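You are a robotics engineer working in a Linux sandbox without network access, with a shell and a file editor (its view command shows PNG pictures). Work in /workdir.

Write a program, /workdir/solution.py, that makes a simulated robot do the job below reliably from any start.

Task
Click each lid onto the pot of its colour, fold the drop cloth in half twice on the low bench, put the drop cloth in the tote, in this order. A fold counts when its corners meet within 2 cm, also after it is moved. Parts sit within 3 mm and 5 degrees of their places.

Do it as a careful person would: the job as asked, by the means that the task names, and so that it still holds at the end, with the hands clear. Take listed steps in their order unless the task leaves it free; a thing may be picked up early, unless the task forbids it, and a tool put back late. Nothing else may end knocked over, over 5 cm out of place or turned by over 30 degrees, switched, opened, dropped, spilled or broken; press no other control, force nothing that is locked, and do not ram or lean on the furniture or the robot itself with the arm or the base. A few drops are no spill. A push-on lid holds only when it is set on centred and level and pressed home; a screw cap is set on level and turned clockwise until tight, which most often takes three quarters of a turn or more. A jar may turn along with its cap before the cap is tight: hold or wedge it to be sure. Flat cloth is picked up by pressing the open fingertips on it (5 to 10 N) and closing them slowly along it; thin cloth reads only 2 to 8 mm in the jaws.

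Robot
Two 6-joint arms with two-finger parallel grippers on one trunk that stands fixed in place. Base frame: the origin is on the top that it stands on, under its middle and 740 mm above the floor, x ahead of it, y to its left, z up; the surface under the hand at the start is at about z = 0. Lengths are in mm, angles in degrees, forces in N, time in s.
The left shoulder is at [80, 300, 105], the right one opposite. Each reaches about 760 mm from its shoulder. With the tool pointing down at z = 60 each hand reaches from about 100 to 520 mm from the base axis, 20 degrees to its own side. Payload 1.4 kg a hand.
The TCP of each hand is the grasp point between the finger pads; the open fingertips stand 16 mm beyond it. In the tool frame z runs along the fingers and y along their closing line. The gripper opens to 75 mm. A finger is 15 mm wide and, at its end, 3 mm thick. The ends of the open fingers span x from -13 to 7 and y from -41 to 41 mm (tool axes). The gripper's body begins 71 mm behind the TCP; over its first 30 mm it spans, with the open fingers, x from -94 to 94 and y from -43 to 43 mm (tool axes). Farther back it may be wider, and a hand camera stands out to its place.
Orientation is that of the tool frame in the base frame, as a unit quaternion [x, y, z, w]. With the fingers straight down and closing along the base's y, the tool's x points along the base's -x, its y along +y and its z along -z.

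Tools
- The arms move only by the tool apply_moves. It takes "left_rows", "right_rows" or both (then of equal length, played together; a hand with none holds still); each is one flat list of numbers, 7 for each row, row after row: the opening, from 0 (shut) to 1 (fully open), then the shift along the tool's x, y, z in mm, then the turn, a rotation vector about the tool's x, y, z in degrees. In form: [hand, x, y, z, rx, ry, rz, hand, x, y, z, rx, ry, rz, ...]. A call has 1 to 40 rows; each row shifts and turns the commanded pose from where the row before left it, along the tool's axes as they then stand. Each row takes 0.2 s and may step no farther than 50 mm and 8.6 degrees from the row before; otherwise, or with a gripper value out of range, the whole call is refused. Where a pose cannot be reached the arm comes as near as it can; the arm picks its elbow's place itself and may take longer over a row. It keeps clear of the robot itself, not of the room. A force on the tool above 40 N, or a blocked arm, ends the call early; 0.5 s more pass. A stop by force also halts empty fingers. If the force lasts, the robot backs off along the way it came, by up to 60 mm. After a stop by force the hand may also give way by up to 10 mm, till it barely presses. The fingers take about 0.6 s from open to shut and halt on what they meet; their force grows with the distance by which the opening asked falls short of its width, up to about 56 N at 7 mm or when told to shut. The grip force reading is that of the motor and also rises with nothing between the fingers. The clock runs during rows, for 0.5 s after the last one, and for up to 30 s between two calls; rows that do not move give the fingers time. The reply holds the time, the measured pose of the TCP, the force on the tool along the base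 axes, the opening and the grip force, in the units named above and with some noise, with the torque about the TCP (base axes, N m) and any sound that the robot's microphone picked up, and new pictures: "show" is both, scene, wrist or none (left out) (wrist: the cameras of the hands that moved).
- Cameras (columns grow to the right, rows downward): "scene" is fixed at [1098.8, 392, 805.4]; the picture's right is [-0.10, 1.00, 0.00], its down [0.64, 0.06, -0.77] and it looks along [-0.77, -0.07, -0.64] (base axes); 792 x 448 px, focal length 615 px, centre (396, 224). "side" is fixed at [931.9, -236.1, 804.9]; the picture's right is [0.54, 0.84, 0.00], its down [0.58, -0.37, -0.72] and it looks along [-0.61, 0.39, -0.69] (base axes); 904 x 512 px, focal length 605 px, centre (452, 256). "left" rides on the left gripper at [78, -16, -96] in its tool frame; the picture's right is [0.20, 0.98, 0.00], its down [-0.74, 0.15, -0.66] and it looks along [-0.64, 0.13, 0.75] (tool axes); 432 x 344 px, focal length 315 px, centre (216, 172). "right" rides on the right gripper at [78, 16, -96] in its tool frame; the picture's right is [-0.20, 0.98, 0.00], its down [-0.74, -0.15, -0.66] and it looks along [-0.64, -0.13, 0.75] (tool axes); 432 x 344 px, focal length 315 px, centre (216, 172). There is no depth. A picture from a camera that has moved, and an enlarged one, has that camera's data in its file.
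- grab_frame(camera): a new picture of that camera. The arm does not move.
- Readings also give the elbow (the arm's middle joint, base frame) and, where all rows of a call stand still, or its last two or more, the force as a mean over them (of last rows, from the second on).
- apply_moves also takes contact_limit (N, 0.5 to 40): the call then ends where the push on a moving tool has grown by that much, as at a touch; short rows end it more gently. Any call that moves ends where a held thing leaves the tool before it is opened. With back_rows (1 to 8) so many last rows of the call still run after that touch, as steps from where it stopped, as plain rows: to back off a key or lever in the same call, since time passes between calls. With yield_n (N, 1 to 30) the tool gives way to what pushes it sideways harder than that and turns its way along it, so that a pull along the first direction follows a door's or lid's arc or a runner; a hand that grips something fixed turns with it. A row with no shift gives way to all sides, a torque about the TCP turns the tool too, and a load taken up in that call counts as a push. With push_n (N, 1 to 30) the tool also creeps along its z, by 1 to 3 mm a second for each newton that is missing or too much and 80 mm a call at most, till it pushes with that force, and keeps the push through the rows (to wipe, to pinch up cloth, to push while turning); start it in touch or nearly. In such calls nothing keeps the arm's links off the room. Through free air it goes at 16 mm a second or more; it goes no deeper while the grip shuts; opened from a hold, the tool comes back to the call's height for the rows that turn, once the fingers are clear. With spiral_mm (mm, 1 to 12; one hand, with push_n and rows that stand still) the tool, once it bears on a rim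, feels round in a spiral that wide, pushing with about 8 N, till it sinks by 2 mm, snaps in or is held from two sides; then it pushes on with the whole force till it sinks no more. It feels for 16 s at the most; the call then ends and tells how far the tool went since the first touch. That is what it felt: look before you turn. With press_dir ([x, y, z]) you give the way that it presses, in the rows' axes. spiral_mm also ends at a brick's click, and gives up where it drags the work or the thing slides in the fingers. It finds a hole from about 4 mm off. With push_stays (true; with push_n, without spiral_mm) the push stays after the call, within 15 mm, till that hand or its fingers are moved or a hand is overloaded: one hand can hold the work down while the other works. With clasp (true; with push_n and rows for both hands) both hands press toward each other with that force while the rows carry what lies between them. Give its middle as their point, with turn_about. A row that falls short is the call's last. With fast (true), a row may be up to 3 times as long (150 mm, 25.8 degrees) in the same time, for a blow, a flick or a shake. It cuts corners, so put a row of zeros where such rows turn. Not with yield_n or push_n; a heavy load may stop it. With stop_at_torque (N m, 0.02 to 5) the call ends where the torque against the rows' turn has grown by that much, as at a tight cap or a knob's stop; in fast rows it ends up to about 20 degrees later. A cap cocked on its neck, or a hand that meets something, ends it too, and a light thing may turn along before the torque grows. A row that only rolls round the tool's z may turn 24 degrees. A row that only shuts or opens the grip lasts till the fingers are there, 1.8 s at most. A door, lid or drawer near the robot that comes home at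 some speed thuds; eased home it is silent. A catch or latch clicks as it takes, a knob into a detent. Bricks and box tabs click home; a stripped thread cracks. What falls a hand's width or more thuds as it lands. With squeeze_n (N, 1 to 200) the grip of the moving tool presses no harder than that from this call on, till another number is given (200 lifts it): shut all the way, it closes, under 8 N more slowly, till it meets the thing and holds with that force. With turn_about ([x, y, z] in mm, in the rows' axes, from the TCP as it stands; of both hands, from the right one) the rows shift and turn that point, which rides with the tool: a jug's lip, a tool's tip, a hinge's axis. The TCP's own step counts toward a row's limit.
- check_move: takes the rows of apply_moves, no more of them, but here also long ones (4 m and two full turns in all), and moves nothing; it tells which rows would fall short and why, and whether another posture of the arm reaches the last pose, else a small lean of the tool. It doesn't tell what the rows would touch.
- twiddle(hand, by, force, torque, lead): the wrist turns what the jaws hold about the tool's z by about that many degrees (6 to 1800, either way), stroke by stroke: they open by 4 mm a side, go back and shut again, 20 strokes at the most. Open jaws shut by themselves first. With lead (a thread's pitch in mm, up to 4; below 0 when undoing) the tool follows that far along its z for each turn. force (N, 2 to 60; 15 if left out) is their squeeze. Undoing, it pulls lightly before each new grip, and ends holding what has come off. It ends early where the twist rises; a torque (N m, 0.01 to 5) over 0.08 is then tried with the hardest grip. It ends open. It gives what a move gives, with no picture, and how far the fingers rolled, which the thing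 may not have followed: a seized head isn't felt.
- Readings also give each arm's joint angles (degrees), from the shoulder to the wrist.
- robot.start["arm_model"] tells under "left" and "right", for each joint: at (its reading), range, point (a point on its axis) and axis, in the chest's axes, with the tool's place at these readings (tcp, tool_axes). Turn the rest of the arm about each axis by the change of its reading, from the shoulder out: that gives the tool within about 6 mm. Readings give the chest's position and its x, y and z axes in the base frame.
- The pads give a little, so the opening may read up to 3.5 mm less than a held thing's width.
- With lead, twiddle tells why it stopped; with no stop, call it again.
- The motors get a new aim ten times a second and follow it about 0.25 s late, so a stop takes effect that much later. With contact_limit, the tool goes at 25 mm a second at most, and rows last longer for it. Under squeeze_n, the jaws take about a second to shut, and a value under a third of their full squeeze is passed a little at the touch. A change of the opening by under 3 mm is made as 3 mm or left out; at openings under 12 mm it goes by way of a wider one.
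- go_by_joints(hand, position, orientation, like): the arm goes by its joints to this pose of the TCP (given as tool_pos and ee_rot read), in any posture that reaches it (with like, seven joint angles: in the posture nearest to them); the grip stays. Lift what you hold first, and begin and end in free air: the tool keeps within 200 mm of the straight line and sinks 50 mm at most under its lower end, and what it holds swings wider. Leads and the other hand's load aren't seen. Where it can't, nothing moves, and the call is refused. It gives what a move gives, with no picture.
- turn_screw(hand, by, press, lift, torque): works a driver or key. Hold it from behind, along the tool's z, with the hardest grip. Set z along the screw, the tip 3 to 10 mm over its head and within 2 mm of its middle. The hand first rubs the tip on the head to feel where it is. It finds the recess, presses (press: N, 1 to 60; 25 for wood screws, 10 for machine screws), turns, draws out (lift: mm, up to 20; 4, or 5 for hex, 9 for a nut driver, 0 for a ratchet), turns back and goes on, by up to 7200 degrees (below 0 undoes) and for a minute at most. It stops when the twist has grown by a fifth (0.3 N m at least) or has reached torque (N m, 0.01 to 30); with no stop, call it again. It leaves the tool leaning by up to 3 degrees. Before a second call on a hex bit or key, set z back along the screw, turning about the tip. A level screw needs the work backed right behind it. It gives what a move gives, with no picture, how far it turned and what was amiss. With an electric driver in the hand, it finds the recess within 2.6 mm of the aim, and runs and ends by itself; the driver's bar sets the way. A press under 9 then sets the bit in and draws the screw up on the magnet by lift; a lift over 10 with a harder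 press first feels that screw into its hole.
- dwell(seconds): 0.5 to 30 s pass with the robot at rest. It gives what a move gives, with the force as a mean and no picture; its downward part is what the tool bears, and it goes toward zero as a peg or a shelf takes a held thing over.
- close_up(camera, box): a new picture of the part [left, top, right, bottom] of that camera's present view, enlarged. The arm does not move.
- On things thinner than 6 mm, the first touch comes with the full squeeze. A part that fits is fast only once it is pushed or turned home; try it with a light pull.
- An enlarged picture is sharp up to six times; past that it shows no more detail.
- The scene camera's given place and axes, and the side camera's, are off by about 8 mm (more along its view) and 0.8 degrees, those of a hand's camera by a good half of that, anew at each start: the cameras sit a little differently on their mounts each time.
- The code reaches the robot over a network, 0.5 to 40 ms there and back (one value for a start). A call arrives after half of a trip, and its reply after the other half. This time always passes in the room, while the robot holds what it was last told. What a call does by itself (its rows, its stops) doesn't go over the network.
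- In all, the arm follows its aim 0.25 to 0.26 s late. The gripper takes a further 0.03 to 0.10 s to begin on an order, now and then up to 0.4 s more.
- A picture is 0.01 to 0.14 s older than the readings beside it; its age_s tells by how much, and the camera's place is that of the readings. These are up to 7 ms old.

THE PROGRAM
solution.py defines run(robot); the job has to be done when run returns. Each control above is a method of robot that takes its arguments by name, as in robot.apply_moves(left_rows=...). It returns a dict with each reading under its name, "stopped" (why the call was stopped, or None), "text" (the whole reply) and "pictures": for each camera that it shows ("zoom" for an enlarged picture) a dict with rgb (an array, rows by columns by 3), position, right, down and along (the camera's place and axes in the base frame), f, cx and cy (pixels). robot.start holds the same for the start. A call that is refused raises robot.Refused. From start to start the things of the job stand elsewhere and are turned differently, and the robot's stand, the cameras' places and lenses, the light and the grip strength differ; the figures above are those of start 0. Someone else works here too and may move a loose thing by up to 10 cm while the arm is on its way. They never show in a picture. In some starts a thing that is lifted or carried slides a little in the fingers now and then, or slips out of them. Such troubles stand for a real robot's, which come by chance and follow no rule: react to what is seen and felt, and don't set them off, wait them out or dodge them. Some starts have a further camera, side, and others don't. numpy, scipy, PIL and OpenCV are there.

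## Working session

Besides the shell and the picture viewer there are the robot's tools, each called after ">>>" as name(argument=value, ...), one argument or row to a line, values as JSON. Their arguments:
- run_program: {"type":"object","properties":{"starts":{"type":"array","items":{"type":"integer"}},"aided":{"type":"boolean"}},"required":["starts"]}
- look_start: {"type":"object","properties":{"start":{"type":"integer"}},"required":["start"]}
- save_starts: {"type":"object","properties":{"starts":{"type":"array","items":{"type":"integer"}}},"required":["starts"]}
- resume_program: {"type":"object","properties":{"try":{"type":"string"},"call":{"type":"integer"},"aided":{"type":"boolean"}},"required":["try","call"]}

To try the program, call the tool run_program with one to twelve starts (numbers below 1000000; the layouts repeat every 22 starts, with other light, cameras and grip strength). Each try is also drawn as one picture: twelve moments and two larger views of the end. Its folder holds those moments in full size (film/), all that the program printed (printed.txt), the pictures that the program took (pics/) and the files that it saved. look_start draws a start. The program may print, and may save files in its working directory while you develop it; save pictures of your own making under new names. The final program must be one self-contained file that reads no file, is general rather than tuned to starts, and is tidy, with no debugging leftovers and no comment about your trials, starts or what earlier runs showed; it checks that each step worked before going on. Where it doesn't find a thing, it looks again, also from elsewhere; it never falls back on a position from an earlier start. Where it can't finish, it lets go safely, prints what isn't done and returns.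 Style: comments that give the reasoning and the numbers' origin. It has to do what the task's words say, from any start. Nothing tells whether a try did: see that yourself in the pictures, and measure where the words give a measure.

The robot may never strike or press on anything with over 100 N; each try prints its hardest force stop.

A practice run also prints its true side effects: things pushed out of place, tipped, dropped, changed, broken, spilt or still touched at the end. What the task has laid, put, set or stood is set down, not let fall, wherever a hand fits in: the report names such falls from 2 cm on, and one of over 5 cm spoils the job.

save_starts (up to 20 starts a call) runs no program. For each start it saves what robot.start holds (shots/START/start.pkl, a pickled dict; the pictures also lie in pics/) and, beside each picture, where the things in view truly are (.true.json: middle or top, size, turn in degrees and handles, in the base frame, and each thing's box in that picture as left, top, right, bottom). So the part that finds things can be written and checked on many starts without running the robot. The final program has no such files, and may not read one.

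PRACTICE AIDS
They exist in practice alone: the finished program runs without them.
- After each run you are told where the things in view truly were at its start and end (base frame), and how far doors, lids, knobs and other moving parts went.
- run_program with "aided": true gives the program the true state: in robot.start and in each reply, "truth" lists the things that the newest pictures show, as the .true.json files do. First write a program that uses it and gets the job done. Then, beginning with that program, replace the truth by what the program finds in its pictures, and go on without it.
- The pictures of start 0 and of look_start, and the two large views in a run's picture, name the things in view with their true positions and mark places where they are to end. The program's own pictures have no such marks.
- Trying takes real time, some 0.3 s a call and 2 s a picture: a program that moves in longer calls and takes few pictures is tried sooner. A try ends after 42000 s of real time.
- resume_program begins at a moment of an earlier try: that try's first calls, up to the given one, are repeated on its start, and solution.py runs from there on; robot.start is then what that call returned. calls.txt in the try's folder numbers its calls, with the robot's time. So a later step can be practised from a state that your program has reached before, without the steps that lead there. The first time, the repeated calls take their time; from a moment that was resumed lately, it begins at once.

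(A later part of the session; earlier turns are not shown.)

```bash
cd /workdir; grep -E '##' runs/061_start4/notes.txt | cut -c1-250; cd dev; python3 ks.py 061_start4 '(folded|side|dragged|over).* F' 4
```

```text
3: ## hang t=844 [[318, 449, 19], [191, 136, 24], [159, 149, 456], [303, 414, 462]] sides [337 433 301 444] [('l', 3, 12, 2.0, 'F'), ('r', 2, 21, 2.0, 'F')]
8: ## half t=853 [[371, 402, 1], [226, 80, 1], [463, -13, 231], [601, 250, 215]] sides [353 343 297 348] [('l', 3, 8, 2.0, 'F'), ('r', 2, 24, 2.0, 'F')]
20: ## put t=873 [[370, 402, 1], [225, 81, 1], [342, 33, 12], [483, 330, 7]] sides [352 126 328 134] []
47: ## nipped t=916 [[366, 381, 1], [236, 96, 16], [336, 35, 13], [468, 337, 7]] sides [313 117 329 111] [('l', 0, 4, 1.7, 'r'), ('r', 1, 8, 1.7, 'r')]
51: ## hang t=924 [[313, 421, 468], [163, 165, 470], [203, 130, 1], [356, 437, 15]] sides [296 472 343 455] [('l', 0, 4, 1.7, 'r'), ('r', 1, 11, 1.4, 'r')]
56: ## half t=930 [[611, 253, 209], [461, -5, 212], [224, 108, 1], [367, 423, 4]] sides [298 336 345 361] [('l', 0, 3, 1.7, 'r'), ('r', 1, 12, 1.4, 'r')]
60: ## hang t=939 [[307, 414, 515], [158, 158, 517], [173, 132, 30], [353, 424, 47]] sides [296 487 343 470] [('l', 0, 5, 1.7, 'r'), ('r', 1, 12, 1.4, 'r')]
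65: ## half t=946 [[607, 246, 260], [453, -7, 265], [230, 83, 4], [400, 387, 1]] sides [296 354 348 360] [('l', 0, 4, 1.7, 'r'), ('r', 1, 13, 1.4, 'r')]
79: ## hang t=968 [[314, 427, 514], [167, 167, 506], [203, 149, 19], [367, 447, 46]] sides [298 488 341 471] [('l', 0, 5, 1.7, 'r'), ('r', 1, 11, 1.4, 'r')]
84: ## half t=975 [[611, 255, 257], [458, 5, 252], [215, 110, 4], [392, 411, 1]] sides [293 362 349 371] [('l', 0, 4, 1.7, 'r'), ('r', 1, 13, 1.4, 'r')]
98: ## hang t=997 [[305, 421, 521], [160, 161, 517], [176, 143, 28], [356, 437, 52]] sides [297 489 345 472] [('l', 0, 6, 1.7, 'r'), ('r', 1, 12, 1.4, 'r')]
103: ## half t=1005 [[610, 250, 262], [455, 1, 262], [230, 89, 5], [399, 393, 1]] sides [293 352 347 364] [('l', 0, 5, 1.7, 'r'), ('r', 1, 14, 1.4, 'r')]
117: ## hang t=1026 [[315, 426, 517], [165, 168, 506], [196, 157, 17], [368, 450, 49]] sides [298 490 341 471] [('l', 0, 5, 1.7, 'r'), ('r', 1, 12, 1.4, 'r')]
122: ## half t=1034 [[612, 257, 261], [457, 5, 257], [225, 106, 6], [393, 411, 1]] sides [295 356 348 373] [('l', 0, 5, 1.7, 'r'), ('r', 1, 13, 1.4, 'r')]
138: ## placed t=1055 [[399, 391, 11], [243, 121, 19], [220, 108, 3], [393, 416, 1]] sides [311  30 353  27] [('l', 0, 5, 1.7, 'r'), ('r', 1, 10, 1.4, 'r')]
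142: ## folded t=1058 [[391, 415, 8], [231, 112, 7], [221, 108, 3], [392, 416, 1]] sides [342  11 352   7] []
168: ## side 237 t=1097 [[387, 398, 8], [228, 116, 33], [234, 112, 16], [388, 401, 1]] sides [324  18 327   7] [('l', 2, 1, 2.4, 'r'), ('r', 2, 219, 1.7, 'r')]
174: ## dragged t=1103 [[310, 283, 8], [220, 76, 212], [224, 70, 196], [311, 287, 1]] sides [304  17 304   8] [('l', 2, 3, 2.4, 'r'), ('r', 2, 189, 1.7, 'r')]
177: ## over t=1108 [[309, 283, 8], [277, 167, 82], [288, 170, 66], [310, 286, 1]] sides [141  19 134   7] [('l', 2, 4, 2.4, 'r'), ('r', 2, 190, 1.4, 'r')]
8
```

View /workdir/view/a.png

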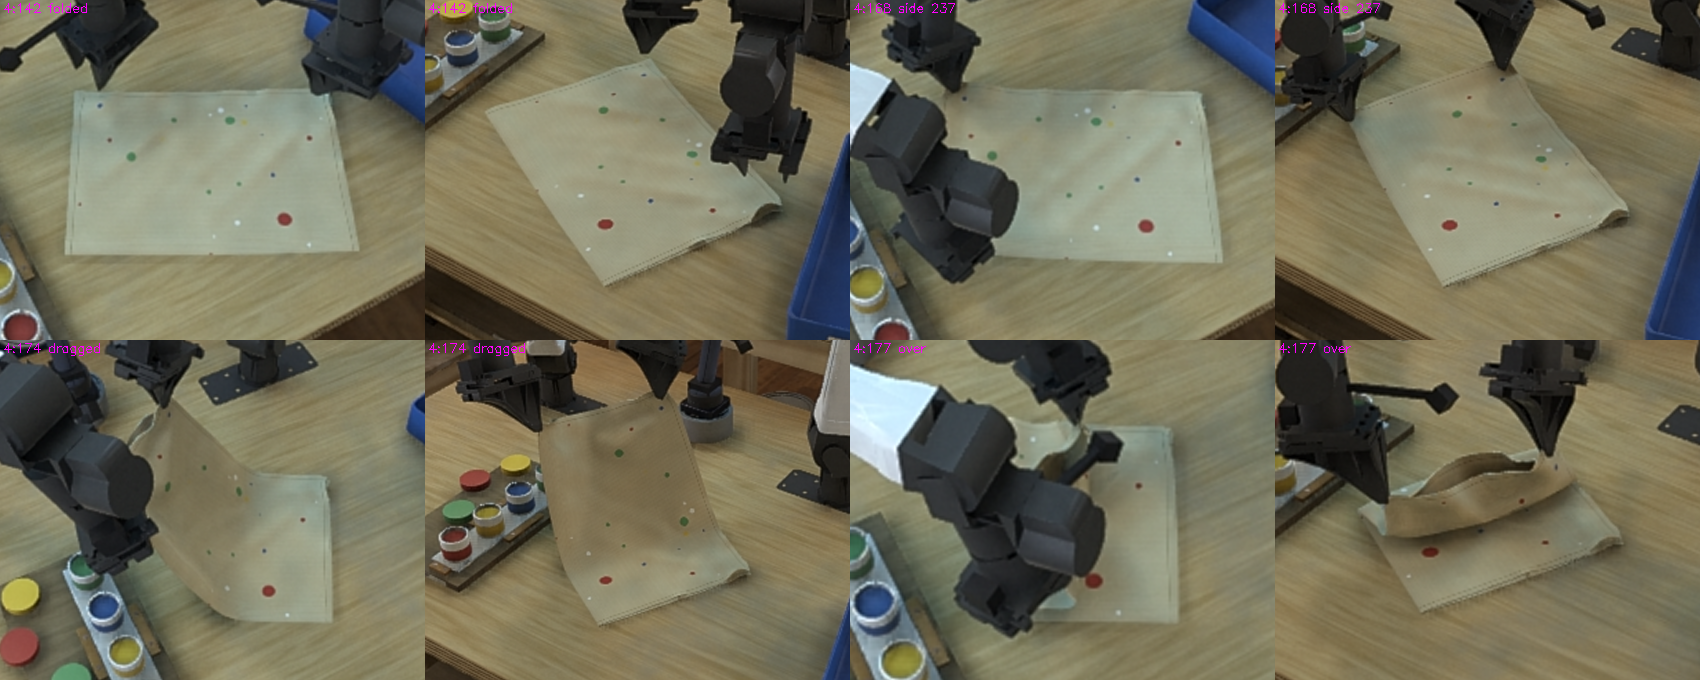

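```bash
cd /workdir/dev; python3 ks.py 061_start4 '4:(1[4-7][0-9]).* H' 4; grep -A60 '## folded' ../runs/061_start4/notes.txt | cut -c1-220
```

```text
10
142: ## folded t=1058 [[391, 415, 8], [231, 112, 7], [221, 108, 3], [392, 416, 1]] sides [342  11 352   7] []
143: top 3.90 3.90 0.00
143: gap right top at [201.3 109.7   1. ] lower [217.3 112.7   1. ]
144: top 2.35 2.35 0.00
144: gap left top at [386.4 424.3   1. ] lower [394.4 417.3   1. ]
144: carry {'left': array([390.5, 395. , 110. ]), 'right': array([236.7, 119.7, 110. ])} gap 71.12 clear [48, 78]
149: stack 1.00 Corner([219.9 105.7] in 16 angle 90 straight 0.00 hems [-0.2  9.4]) expected [217.3 112.7   1. ]
149: pinch left Corner([219.9 105.7] in 16 angle 90 straight 0.00 hems [-0.2  9.4]) yaw -75.18 lean 10.00
152: pressed [-2.   3.1  0.7] [0.6, 0.5, 11.1] level 4.03
154: shut [2.8 4.5 1.2] 2.40 51.50
159: stack 0.85 Corner([423.2 -17.4] in 107 angle 90 straight 0.00 hems [0.9 9.4]) expected [421.4  -5.9   1. ]
159: pinch right Corner([423.2 -17.4] in 107 angle 90 straight 0.00 hems [0.9 9.4]) yaw 14.82 lean 10.00
163: pressed [2.6 1.8 1.8] [-2.3, -0.4, 7.3] level 4.73
165: shut [1.4 4.8 3.1] 1.70 59.00
168: ## side 237 t=1097 [[387, 398, 8], [228, 116, 33], [234, 112, 16], [388, 401, 1]] sides [324  18 327   7] [('l', 2, 1, 2.4, 'r'), ('r', 2, 219, 1.7, 'r')]
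168: turn (35, 45, 0) gap 43.44 [array([12.]), array([30.])]
171: turn (-30, np.float64(192.2400138234533), 0.25) gap 34.93 [array([12., 24.]), array([30., 24.])]
174: ## dragged t=1103 [[310, 283, 8], [220, 76, 212], [224, 70, 196], [311, 287, 1]] sides [304  17 304   8] [('l', 2, 3, 2.4, 'r'), ('r', 2, 189, 1.7, 'r')]
174: turn (90.0, 62, 0.85) gap 22.67 [array([18., 12.]), array([36., 30.])]
177: ## over t=1108 [[309, 283, 8], [277, 167, 82], [288, 170, 66], [310, 286, 1]] sides [141  19 134   7] [('l', 2, 4, 2.4, 'r'), ('r', 2, 190, 1.4, 'r')]
```

View /workdir/view/a.png

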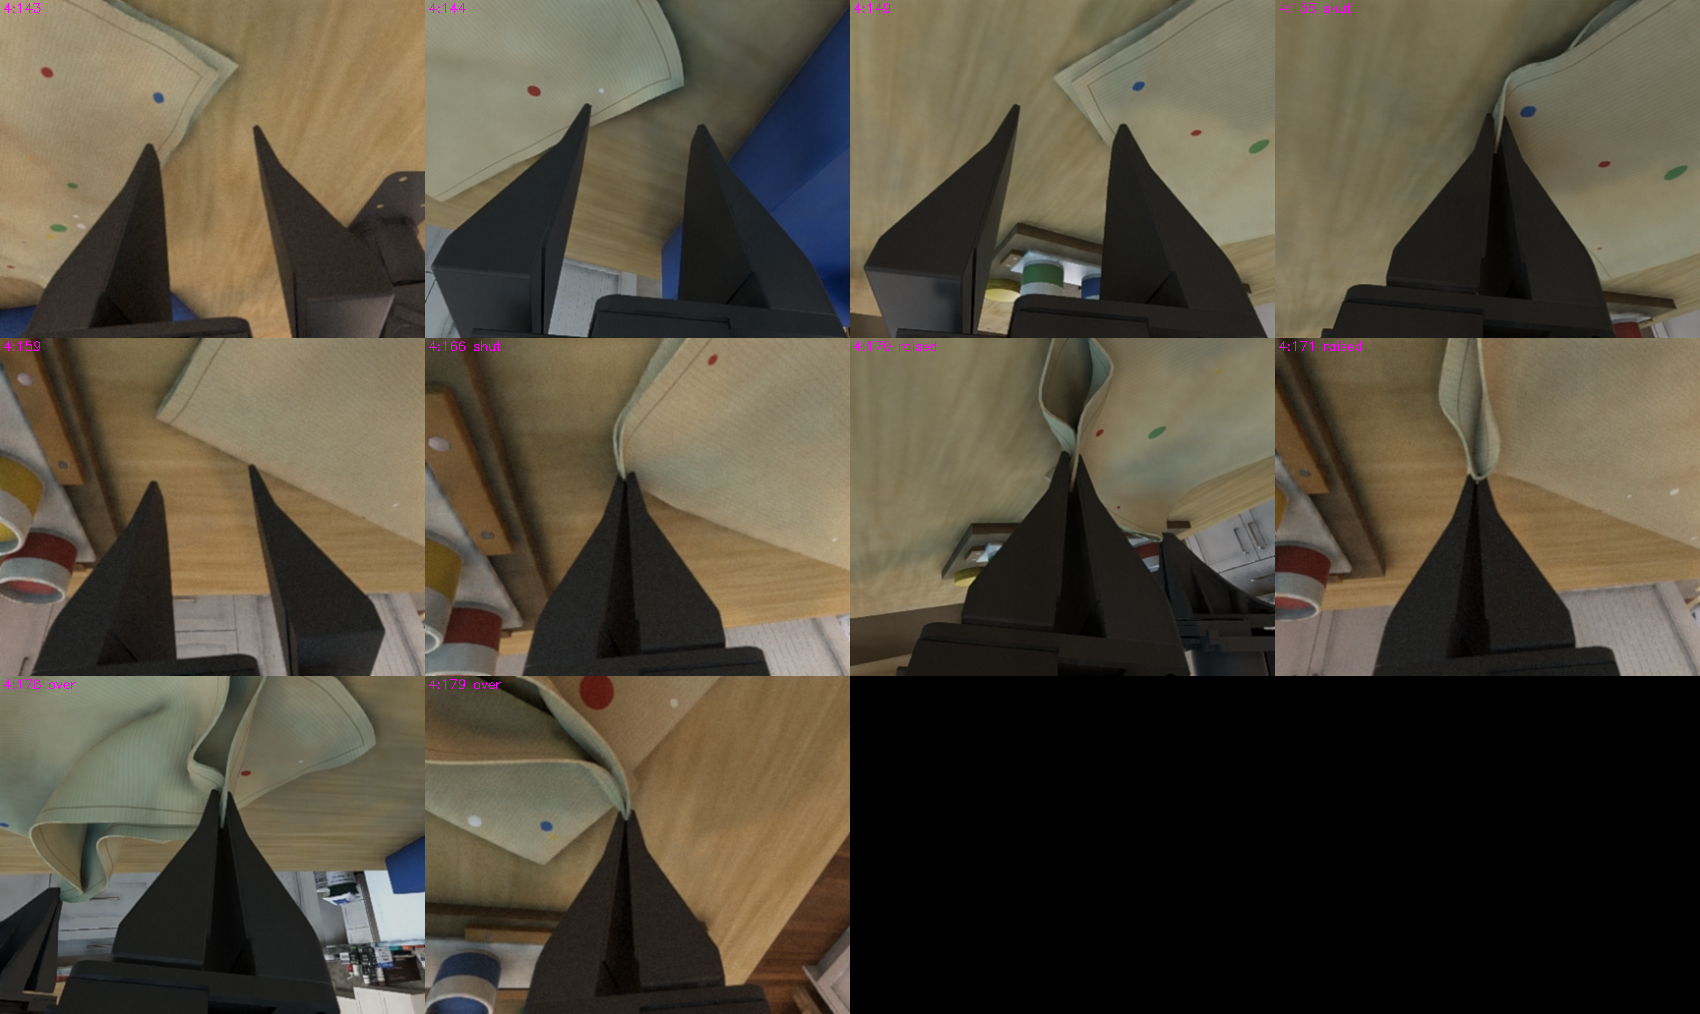

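```bash
cd /workdir; cp -r src bak/src_061; cat > /tmp/e.py <<'EOF'
from sub import *
between('i_fold.py','    def plan_turn(self','    def take_side(self','''    def turn_over(self, side, stops, speed=100):
        """Takes the held side through its stops: the far and the near hand's places, and how much
        of the turn is done. A nip stays untwisted if its hand makes a quarter turn on the way."""
        far, near = self.far, self.near
        postures = {arm: [arm.q] for arm in (far, near)}
        for far_tip, near_tip, turned in stops:
            yaws = {arm: self.inward(arm, side) + 2 * turned * (side.yaw - self.inward(arm, side))
                    - side.side * np.pi / 2 for arm in postures}
            postures[far].append(self.upright(far, far_tip, yaws[far], postures[far][-1],
                                              fence=near_tip - far_tip))
            postures[near].append(self.upright(near, near_tip, yaws[near], postures[near][-1],
                                               beside=postures[far][-1]))
        paths = {arm: through(postures[arm], 10) for arm in postures}
        note('turn', stops[-1], 'gap', self.gap_between(far, paths[far], paths[near]).min(), [np.arccos(-a.forward(paths[a][9::10])[1][:, 2, 2]) / DEG for a in paths])
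        if not self.follow(paths, speed, rest=1):
            raise Trouble(f"the cloth was not carried through: {self.stop}")

    def turn_side(self, side, width, stops):
        """The same for stops ahead of the side, up and turned, with a little slack."""
        self.turn_over(side, [(side(ahead, 23, up), side(ahead, width - 23, up), turned)
                              for ahead, up, turned in stops])

''')
between('i_fold.py','    def fold_again(self','    # -- into the tote','''    def find_stacks(self, side, width):
        """The hands creep on till their cameras have the lower side's corners."""
        edge, found = Frames(side(DRAGGED), side.yaw + np.pi, -side.side), {}
        for back, up, turned in ((100, 62, 0.85), (70, 38, 1), (50, 28, 1)):
            self.turn_side(Frames(edge.origin, side.yaw, side.side), width, [(-back, up, turned)])
            for arm in self.arms:
                expected = self.corner_of(arm, edge, width)
                seen = self.chart(self.hand_shot(arm), expected.place, 110, 1.0).stack(expected, 45)
                if seen:
                    found[arm] = seen
            if found:
                edge.origin = edge.origin + np.mean([
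                    corner.place - self.corner_of(arm, edge, width).place for arm, corner in found.items()], 0)
            see(self, 'creep')
        return {arm: found.get(arm) or self.corner_of(arm, edge, width) for arm in self.arms}

    def fold_again(self, lower):
        far, near = self.far, self.near
        frame, length = self.frame_of(lower)
        corners = self.take_side(self.side_of(frame))
        side, width = self.frame_of(corners)
        see(self, 'side %d' % width)
        self.turn_side(side, width, [(35, 45, 0), (0, 110, 0.1), (-30, length - 160, 0.25)])
        see(self, 'dragged')
        self.turn_side(side, width, [(DRAGGED - 150, 115, 0.55)])
        return self.end_fold(side, width)

    def end_fold(self, side, width):
        far, near = self.far, self.near
        lower = self.find_stacks(side, width)
        tips = {arm: c.place + arm.hold.inset[0] * along(c.inward) + 11 * UP for arm, c in lower.items()}
        # The open corners matter most, so the far hand gives way if the side is too short.
        apart = tips[far] - tips[near]
        tips[far] = tips[near] + unit(apart) * min(norm(apart), width - 30)
        self.turn_over(side, [(tips[far] + 3 * UP, tips[near] + 3 * UP, 1)], 50)
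        for arm, tip in tips.items():
            self.settle(arm, tip, 2, 3)
            note('placed', arm.name, arm.tip - tip, 'yaw off', wrap(yaw_of(arm.pose[1]) - lower[arm].inward) / DEG, 'level', np.arcsin(arm.pose[1][2, 1]) / DEG)
            keep(self, self.hand_shot(arm), 'placed')
        see(self, 'placed')
        self.set_jaws({arm: 20 for arm in self.arms}, 2)
        for arm in self.arms:
            arm.hold = None
        self.follow({arm: arm.inverse(*pose_line(arm.pose, (arm.pose[0] + 45 * UP, arm.pose[1]), 12)) for arm in self.arms}, 80)
        self.set_jaws({arm: 45 for arm in self.arms})
        for arm in self.arms:
            keep(self, self.hand_shot(arm), 'folded')
        see(self, 'folded')
        self.lower = lower
        save(self, 'twice')
        return lower

''')
EOF
PYTHONPATH=. python3 /tmp/e.py; cat > exp/f2.py <<'EOF'
def main(robot):
    m=load(robot,'061_start4',Folder,'over');m.take(robot.start)
    m.end_fold(m.side,m.width)
EOF
cat exp/f2.py | sh mk.sh; cat sub.py; sed -n '/class Tote/,/^class [A-Z]/p' src/c_sight.py | head -90
```

```text
def sub(path,old,new,count=1):
    path='/workdir/src/'+path if '/' not in path else path
    s=open(path).read(); assert old in s,(path,old); open(path,'w').write(s.replace(old,new,count))
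def between(path,start,end,new):
    path='/workdir/src/'+path if '/' not in path else path
    s=open(path).read(); a=s.index(start); b=s.index(end,a) if end else len(s); open(path,'w').write(s[:a]+new+s[b:])
class Tote(Body):
    HALF, HEIGHT, WALL, FLOOR = np.array([155.0, 120]), 60.0, 6.0, 4.0
    GIVE = [50, 50, 0.3, 0.1 * DEG, 0.1 * DEG, 20 * DEG]

    def outline(self, eye):
        parts = []
        for k, out in enumerate(RING[::12]):
            way = np.cross(UP, out)
            wall, length = self.HALF[k % 2], self.HALF[1 - k % 2]
            z = 0 if eye @ out > wall else self.HEIGHT
            points = out * wall + z * UP + np.linspace(-0.8, 0.8, 16)[:, None] * length * way
            parts.append((points, 0 * points + way, 0 * points + out))
        return parts

    @classmethod
    def pattern(cls, towards):
        x, y = grid(np.linspace(-1, 1, 5), np.linspace(-1, 1, 5))
        edge = np.maximum(np.abs(x), np.abs(y)) == 1
        inside = np.c_[np.c_[x, y] * (cls.HALF - 12), 0 * x + cls.HEIGHT]
        outside = np.c_[np.c_[x, y] * (cls.HALF + 12), 0 * x][edge]
        outside[outside @ towards < 0, 2] = cls.HEIGHT
        return inside, outside

    def hides(self, points, eye):
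        return np.zeros(len(points), bool)

    def distance(self, points):
        """To the walls and the floor: a hand may go inside."""
        yaw = heading(self.axes[:, 0])
        solid = box_distance(points, self.place, yaw, np.r_[self.HALF, self.HEIGHT])
        hollow = box_distance(points, self.place + (500 + self.FLOOR) * UP, yaw,
                              np.r_[self.HALF - self.WALL, 500])
        above = np.maximum(points[..., 2] - self.HEIGHT, 0)
        return np.maximum(solid, np.where(hollow < 0, np.hypot(hollow, above), -np.inf))


def pattern_fit(shot, colour, kind, places, yaw=0.0):
    """How well such a thing at each of these places explains the picture, up to 1."""
    axes = turn(2, yaw)
    inside, outside = kind.pattern(unit((shot.place - places.mean(0)) * [1, 1, 0]) @ axes)
    score = shot.scores[colour]
    return (shot.sample(score, places[:, None] + inside @ axes.T).mean(1)
            - shot.sample(score, places[:, None] + outside @ axes.T).mean(1))


class Sighting:
```

>>> resume_program(
  try="061_start4",
  call=693,
  aided=true,
)

```text
start 4: the program ran to its end; ended at 1135 s after 30 calls; force stops 0; side effects: none; picture: runs/062_start4/film.png
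truly, at the start (base frame, mm): pot lid middle [443.0, -173.0, 19.0], turned 68.0 degrees; pot lid middle [553.0, -191.0, 19.0], turned 103.0 degrees; pot lid middle [295.0, -189.0, 19.0], turned 90.0 degrees; pot lid middle [365.0, -215.0, 19.0], turned -74.0 degrees; drop cloth middle [460.0, 177.0, 26.0], its own corners [[374.0, 268.0, 1.0], [449.0, 180.0, 1.0], [391.0, 42.0, 1.0], [525.0, 179.0, 1.0]], 17% lying open; low bench top [250.0, 230.0, 0.0], turned 90.0 degrees; tote top [398.0, 597.0, 4.0], turned 105.0 degrees; paint pot board middle [415.0, -135.0, 9.0], turned 90.0 degrees; paint pot strip middle [415.0, -99.0, 33.0], turned 90.0 degrees; tote middle [398.0, 597.0, 30.0], turned 105.0 degrees
truly, at the end (base frame, mm): pot lid middle [443.0, -173.0, 19.0], turned 68.0 degrees; pot lid middle [553.0, -191.0, 19.0], turned 103.0 degrees; pot lid middle [295.0, -189.0, 19.0], turned 90.0 degrees; pot lid middle [365.0, -215.0, 19.0], turned -74.0 degrees; drop cloth middle [365.0, 165.0, 5.0], its own corners [[310.0, 292.0, 3.0], [302.0, 299.0, 13.0], [312.0, 284.0, 15.0], [311.0, 295.0, 1.0]], 27% lying open; low bench top [250.0, 230.0, 0.0], turned 90.0 degrees; tote top [398.0, 597.0, 4.0], turned 105.0 degrees; paint pot strip middle [415.0, -99.0, 33.0], turned 90.0 degrees; paint pot board middle [415.0, -135.0, 9.0], turned 90.0 degrees; tote middle [398.0, 597.0, 30.0], turned 105.0 degrees
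saved twice after own call 30
```

```bash
cd /workdir/dev; cut -c1-250 ../runs/062_start4/notes.txt; python3 ks.py 062_start4 '.* H|(placed|folded).* F' 4
```

```text
0: turn (array([450.1,  71.5,  62. ]), array([286.2, 170.7,  62. ]), 0.85) gap 34.48 [array([12.]), array([24.])]
2: stack 0.95 Corner([319.8 293.2] in 273 angle 90 straight 0.00 hems [6.6 3.6]) expected [318.3 268.2   1. ]
3: stack 0.17 Corner([478.  101.8] in 208 angle 90 straight 0.00 hems [-1.6 -1.8]) expected [521.6 145.2   1. ]
5: ## creep t=1112 [[309, 283, 8], [277, 171, 83], [286, 171, 66], [310, 286, 1]] sides [138  19 134   7] [('l', 2, 3, 2.4, 'r'), ('r', 2, 190, 1.4, 'r')]
5: turn (array([467.2, 122.1,  38. ]), array([303.2, 221.4,  38. ]), 1) gap 23.03 [array([24.]), array([12.])]
7: stack 0.73 Corner([302.5 290.5] in 288 angle 90 straight 0.00 hems [-0.   4.6]) expected [319.8 293.2   1. ]
8: stack 0.82 Corner([517.8 164.1] in 194 angle 90 straight 0.00 hems [ 7.3 -0.2]) expected [523.1 170.1   1. ]
10: ## creep t=1117 [[310, 284, 9], [298, 225, 61], [303, 223, 43], [310, 286, 1]] sides [79 18 76  8] [('l', 2, 5, 2.4, 'r'), ('r', 2, 189, 1.4, 'r')]
10: turn (array([466.3, 134.9,  28. ]), array([302.3, 234.1,  28. ]), 1) gap 37.48 [array([24.]), array([24.])]
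12: stack 0.60 Corner([301.2 291.5] in 290 angle 90 straight 0.00 hems [-1.1  3.1]) expected [308.5 288.8   1. ]
13: stack 0.92 Corner([519.7 166.2] in 195 angle 90 straight 0.00 hems [8.1 0.9]) expected [511.8 165.8   1. ]
15: ## creep t=1121 [[310, 284, 9], [296, 240, 49], [304, 235, 33], [310, 287, 1]] sides [61 18 61  8] [('l', 2, 5, 2.4, 'r'), ('r', 2, 191, 1.4, 'r')]
15: turn (array([488.8, 164.4,  15. ]), array([309.5, 269. ,  15. ]), 1) gap 34.95 [array([30.]), array([12.])]
17: placed left [-0.8  0.6  0.6] yaw off 83.16 level -6.53
20: placed right [0.2 1.5 1.1] yaw off 99.59 level 25.24
23: ## placed t=1129 [[310, 292, 3], [307, 270, 36], [313, 268, 18], [311, 295, 1]] sides [39 19 31  3] [('l', 2, 6, 2.4, 'r'), ('r', 2, 203, 1.4, 'r')]
30: ## folded t=1135 [[310, 292, 3], [302, 299, 13], [312, 284, 15], [311, 295, 1]] sides [14 18 17  3] []
14
```

View /workdir/view/a.png

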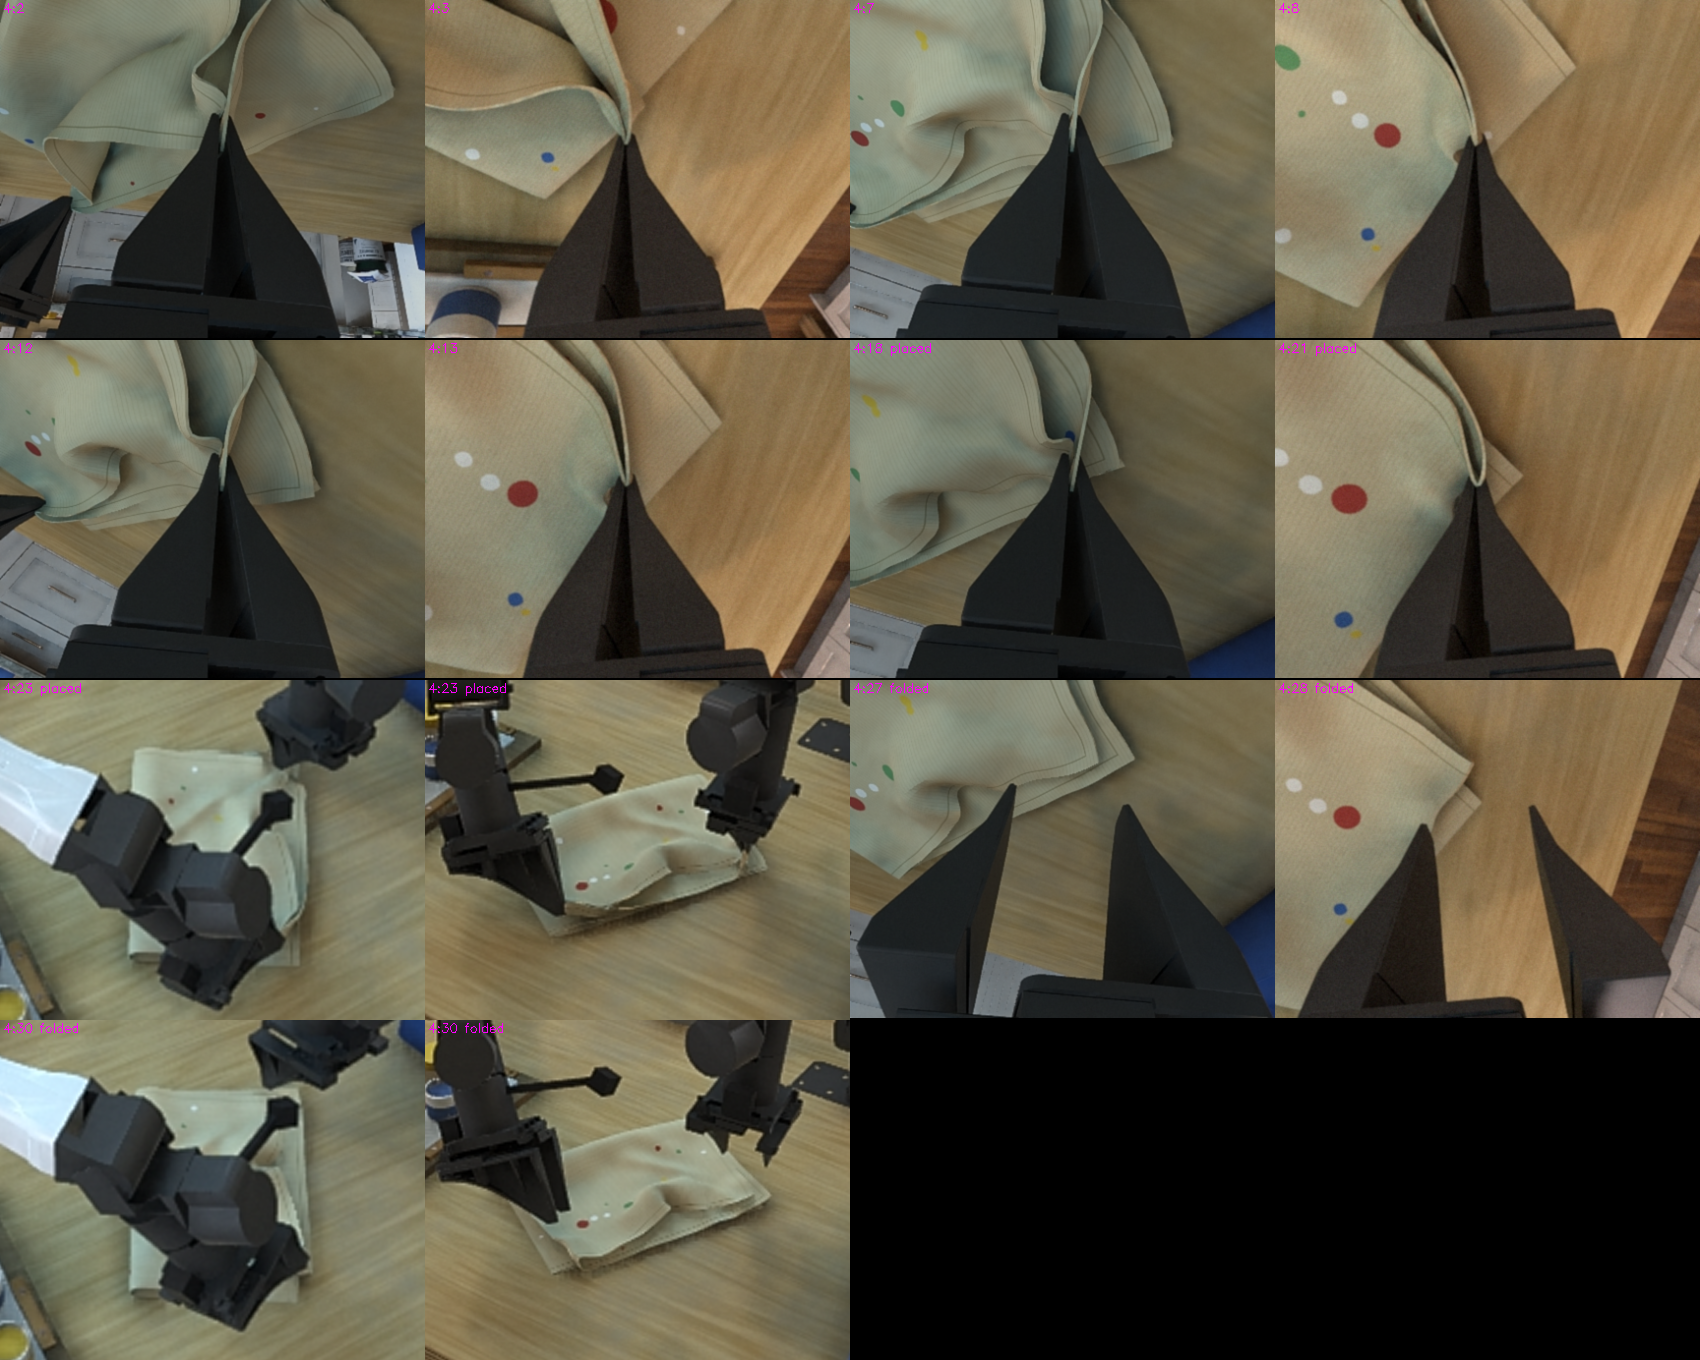

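```bash
cd /workdir; ls exp; ls -d runs/05[5-9]* runs/06*; for r in 057 060; do for d in runs/${r}_*; do echo == $d; grep -E '##' $d/notes.txt | cut -c1-200; done; done; ls -t exp | head; cat dev/lay.py; cat dev/pl9.py
```

```text
_x.py
c0.py
c1.py
cross.py
e1.py
e2.py
e3.py
e4.py
f1.py
f2.py
lab_cross.py
lab_flip.py
lab_pinch.py
lab_stow.py
lab_sweep.py
sol020.py
util.py
runs/055_start4
runs/056_start4
runs/057_start4
runs/058_start4
runs/059_start4
runs/060_start4
runs/061_start4
runs/062_start4
== runs/057_start4
13: ## shut t=972 [[324, 281, 1], [318, 267, 14], [333, 294, 12], [328, 272, 2]] sides [20 30 24  9] [('l', 3, 187, 3.7, 'r')]
16: ## 1 t=975 [[335, 280, 1], [339, 266, 15], [338, 296, 12], [343, 273, 2]] sides [20 30 25 10] [('l', 3, 190, 3.7, 'r')]
19: ## 2 t=979 [[307, 307, 1], [319, 302, 16], [297, 321, 11], [317, 309, 2]] sides [19 29 25 10] [('l', 1, 184, 3.7, 'r')]
22: ## 3 t=982 [[283, 431, 26], [294, 419, 41], [258, 428, 59], [292, 431, 29]] sides [22 41 45  9] [('l', 3, 171, 3.7, 'r')]
25: ## 4 t=985 [[280, 516, 5], [286, 512, 16], [256, 550, 19], [277, 516, 5]] sides [13 48 42  3] [('l', 2, 176, 3.7, 'r')]
28: ## 5 t=988 [[311, 648, 5], [314, 641, 16], [302, 691, 9], [308, 649, 5]] sides [13 51 42  3] [('l', 2, 185, 3.7, 'r')]
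37: ## end t=998 [[310, 649, 5], [313, 643, 15], [301, 693, 9], [307, 650, 5]] sides [12 51 43  3] []
== runs/060_start4
12: ## shut t=966 [[307, 276, 1], [329, 247, 23], [322, 244, 34], [323, 245, 4]] sides [42 13 30 35] []
16: ## 0 t=969 [[308, 306, 2], [321, 280, 43], [314, 277, 55], [315, 277, 25]] sides [50 14 30 37] []
19: ## 1 t=972 [[394, 444, 2], [406, 400, 82], [398, 397, 93], [400, 399, 63]] sides [92 13 30 76] []
22: ## 2 t=976 [[413, 476, 5], [473, 544, 113], [464, 543, 124], [469, 545, 94]] sides [141  14  30 125] []
25: ## 3 t=980 [[409, 475, 1], [405, 668, 70], [397, 663, 79], [402, 667, 50]] sides [205  13  29 198] []
28: ## 4 t=983 [[449, 486, 1], [290, 648, 33], [286, 643, 46], [286, 645, 14]] sides [229  14  32 228] []
37: ## end t=996 [[449, 486, 1], [270, 651, 17], [263, 671, 27], [272, 660, 5]] sides [243  23  26 248] []
_x.py
f2.py
f1.py
lab_stow.py
cross.py
lab_cross.py
lab_flip.py
lab_sweep.py
lab_pinch.py
util.py
# synthetic states for all layouts
from pl import *
import lib,copy,types
from lib import *
LAY=pickle.load(open('layouts.pkl','rb'))
def layout(n,kind=None):
    m=state('049_start4',kind or lib.Folder,'once')
    b,t,yaw=LAY[n];b=np.array([b[0],b[1],0.])
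    for k in ('middle','near'): m.__dict__.pop(k,None)
    m.board=b;m.lid_side=np.array([0,-1.,0])
    m.pots={c:Pot(c,b+[dx,36,12],Pot.GIVE) for c,dx in zip('abcd',(-100,-33,33,100))}
    m.capped={c:Lid(c,at_height(p.place,47),Lid.GIVE) for c,p in m.pots.items()};m.lids={}
    m.tote=Tote('blue',np.array([t[0],t[1],0.]),Tote.GIVE,(yaw-90)*DEG);m.things=m.bodies
    for a in m.arms: a.errors.value[:]=0;a.local[:]=0;a.slack=0;a.hold=None
    return m
from lay import *
lib.note=lambda *a:None
for n in map(int,sys.argv[1:] or range(22)):
    m=layout(n);t=time.time();far,near=m.far,m.near
    try: f=m.plan_fold()
    except Trouble as e: print(n,e);continue
    side=m.side_of(f);p=nip(2,-side.side)
    print(n,'origin',f.origin,'yaw %.0f'%(f.yaw/DEG),'strain %.0f'%m.strain_of_both_folds(f)[0],'t %.0f'%(time.time()-t),'r',[int(norm((side(DRAGGED-17,ac)-a.base)[:2])) for a,ac in ((far,17),(near,220))],end=' ')
    try:
        for a in (near,far):
            c=m.corner_of(a,side,HALF_LONG);tool=m.plan_touch(a,p.place(c),c.inward+p.yaw,spread=15,opening=41,alone=True);a.reading=a.for_tip(p.place(c),tool)
        near.reading=m.upright(near,near.tip+12*UP,yaw_of(near.pose[1]),near.q,beside=far.for_tip(far.tip+20*UP,far.pose[1]))
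        E=DRAGGED
        P=m.plan_turn(side,HALF_LONG-48,[(15,50,0),(-10,110,.1),(-30,175,.25),(E-150,115,.55),(E-95,60,.85),(E-55,35,1),(E-17,12,1)])
        paths={a:through(P[a],10) for a in P}
        print('gap %.0f'%m.gap_between(far,paths[far],paths[near]).min(),[str(np.arccos(-a.forward(np.array(P[a]))[1][:,2,2])/DEG) for a in P],[int(m.clearance(a,paths[a],10,touch=30).min()) for a in P])
    except Trouble as e: print(e)
```

```bash
cd /workdir/dev; cat > pl10.py <<'EOF'
from lay import *
lib.note=lambda *a:None
out={}
S=900;k=0.62
ims=[]
for n in range(22):
    m=layout(n);far,near=m.far,m.near
    f=m.plan_fold();side=m.side_of(f);out[n]=(f.origin,f.yaw,f.side)
    im=np.full((560,420,3),255,np.uint8)
    px=lambda p:(int(210+ -0*p[0]+(p[0]-330)*.42),int(330-p[1]*.38))
    def poly(P,c,t=1): cv2.polylines(im,[np.array([px(p) for p in P])],True,c,t)
    b=m.board;poly([b+[sx*155,sy*85,0] for sx,sy in((1,1),(1,-1),(-1,-1),(-1,1))],(0,0,0))
    t=m.tote;poly([t.place+t.axes@[sx*155,sy*120,0] for sx,sy in((1,1),(1,-1),(-1,-1),(-1,1))],(0,0,255),2)
    Q=[side(200,240),side(200,0),side(35,0),side(35,240)]
    poly(Q,(0,160,0),2);cv2.circle(im,px(Q[0]),5,(255,0,0),-1)
    poly([f(0,0),f(0,330),f(240,330),f(240,0)],(180,180,180))
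    for a in m.arms: cv2.circle(im,px(a.base),25,(0,0,0))
    cv2.line(im,px([b[0]+235,-900]),px([b[0]+235,900]),(0,0,0))
    cv2.putText(im,str(n),(5,20),0,.7,(255,0,255),2);ims.append(im[:, 60:380])
    print(n,'V',Q[0][:2],'yaw %.0f'%(side.yaw/DEG),'tote',t.place[:2],'%.0f'%(heading(t.axes[:,0])/DEG),flush=True)
pickle.dump(out,open('folds.pkl','wb'))
ims+= [ims[0]*0]*2
from PIL import Image
Image.fromarray(np.vstack([np.hstack(ims[i:i+8]) for i in (0,8,16)])).resize((1920,1260)).save('/workdir/view/a.png')
EOF
time python3 pl10.py
```

```text
0 V [285. 349.] yaw 70 tote [348. 734.] 2
1 V [ 341. -220.] yaw -55 tote [486. 257.] -14
2 V [ 337. -227.] yaw -60 tote [467. 241.] -2
3 V [285. 269.] yaw 70 tote [373. 594.] 16
4 V [315. 260.] yaw 70 tote [398. 597.] 15
5 V [ 341. -227.] yaw -55 tote [507. 243.] -2
6 V [ 358. -229.] yaw -75 tote [498. 195.] 7
7 V [275. 317.] yaw 70 tote [346. 700.] -10
8 V [ 358. -231.] yaw -75 tote [492. 191.] 7
9 V [285. 349.] yaw 70 tote [365. 694.] 5
10 V [ 337. -229.] yaw -60 tote [480. 238.] -3
11 V [321. 299.] yaw 55 tote [390. 640.] -8
12 V [321. 301.] yaw 55 tote [399. 645.] -18
13 V [315. 322.] yaw 70 tote [460. 671.] 7
14 V [ 357. -198.] yaw -60 tote [470. 280.] 1
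15 V [258. 347.] yaw 75 tote [416. 680.] -11
16 V [321. 266.] yaw 55 tote [407. 605.] 14
17 V [275. 310.] yaw 70 tote [380. 607.] -10
18 V [265. 320.] yaw 70 tote [326. 707.] -3
19 V [291. 239.] yaw 55 tote [400. 551.] 19
20 V [ 357. -212.] yaw -60 tote [460. 272.] -2
21 V [285. 351.] yaw 70 tote [347. 678.] -4
real	0m28.428s
user	0m27.808s
sys	0m0.681s
```

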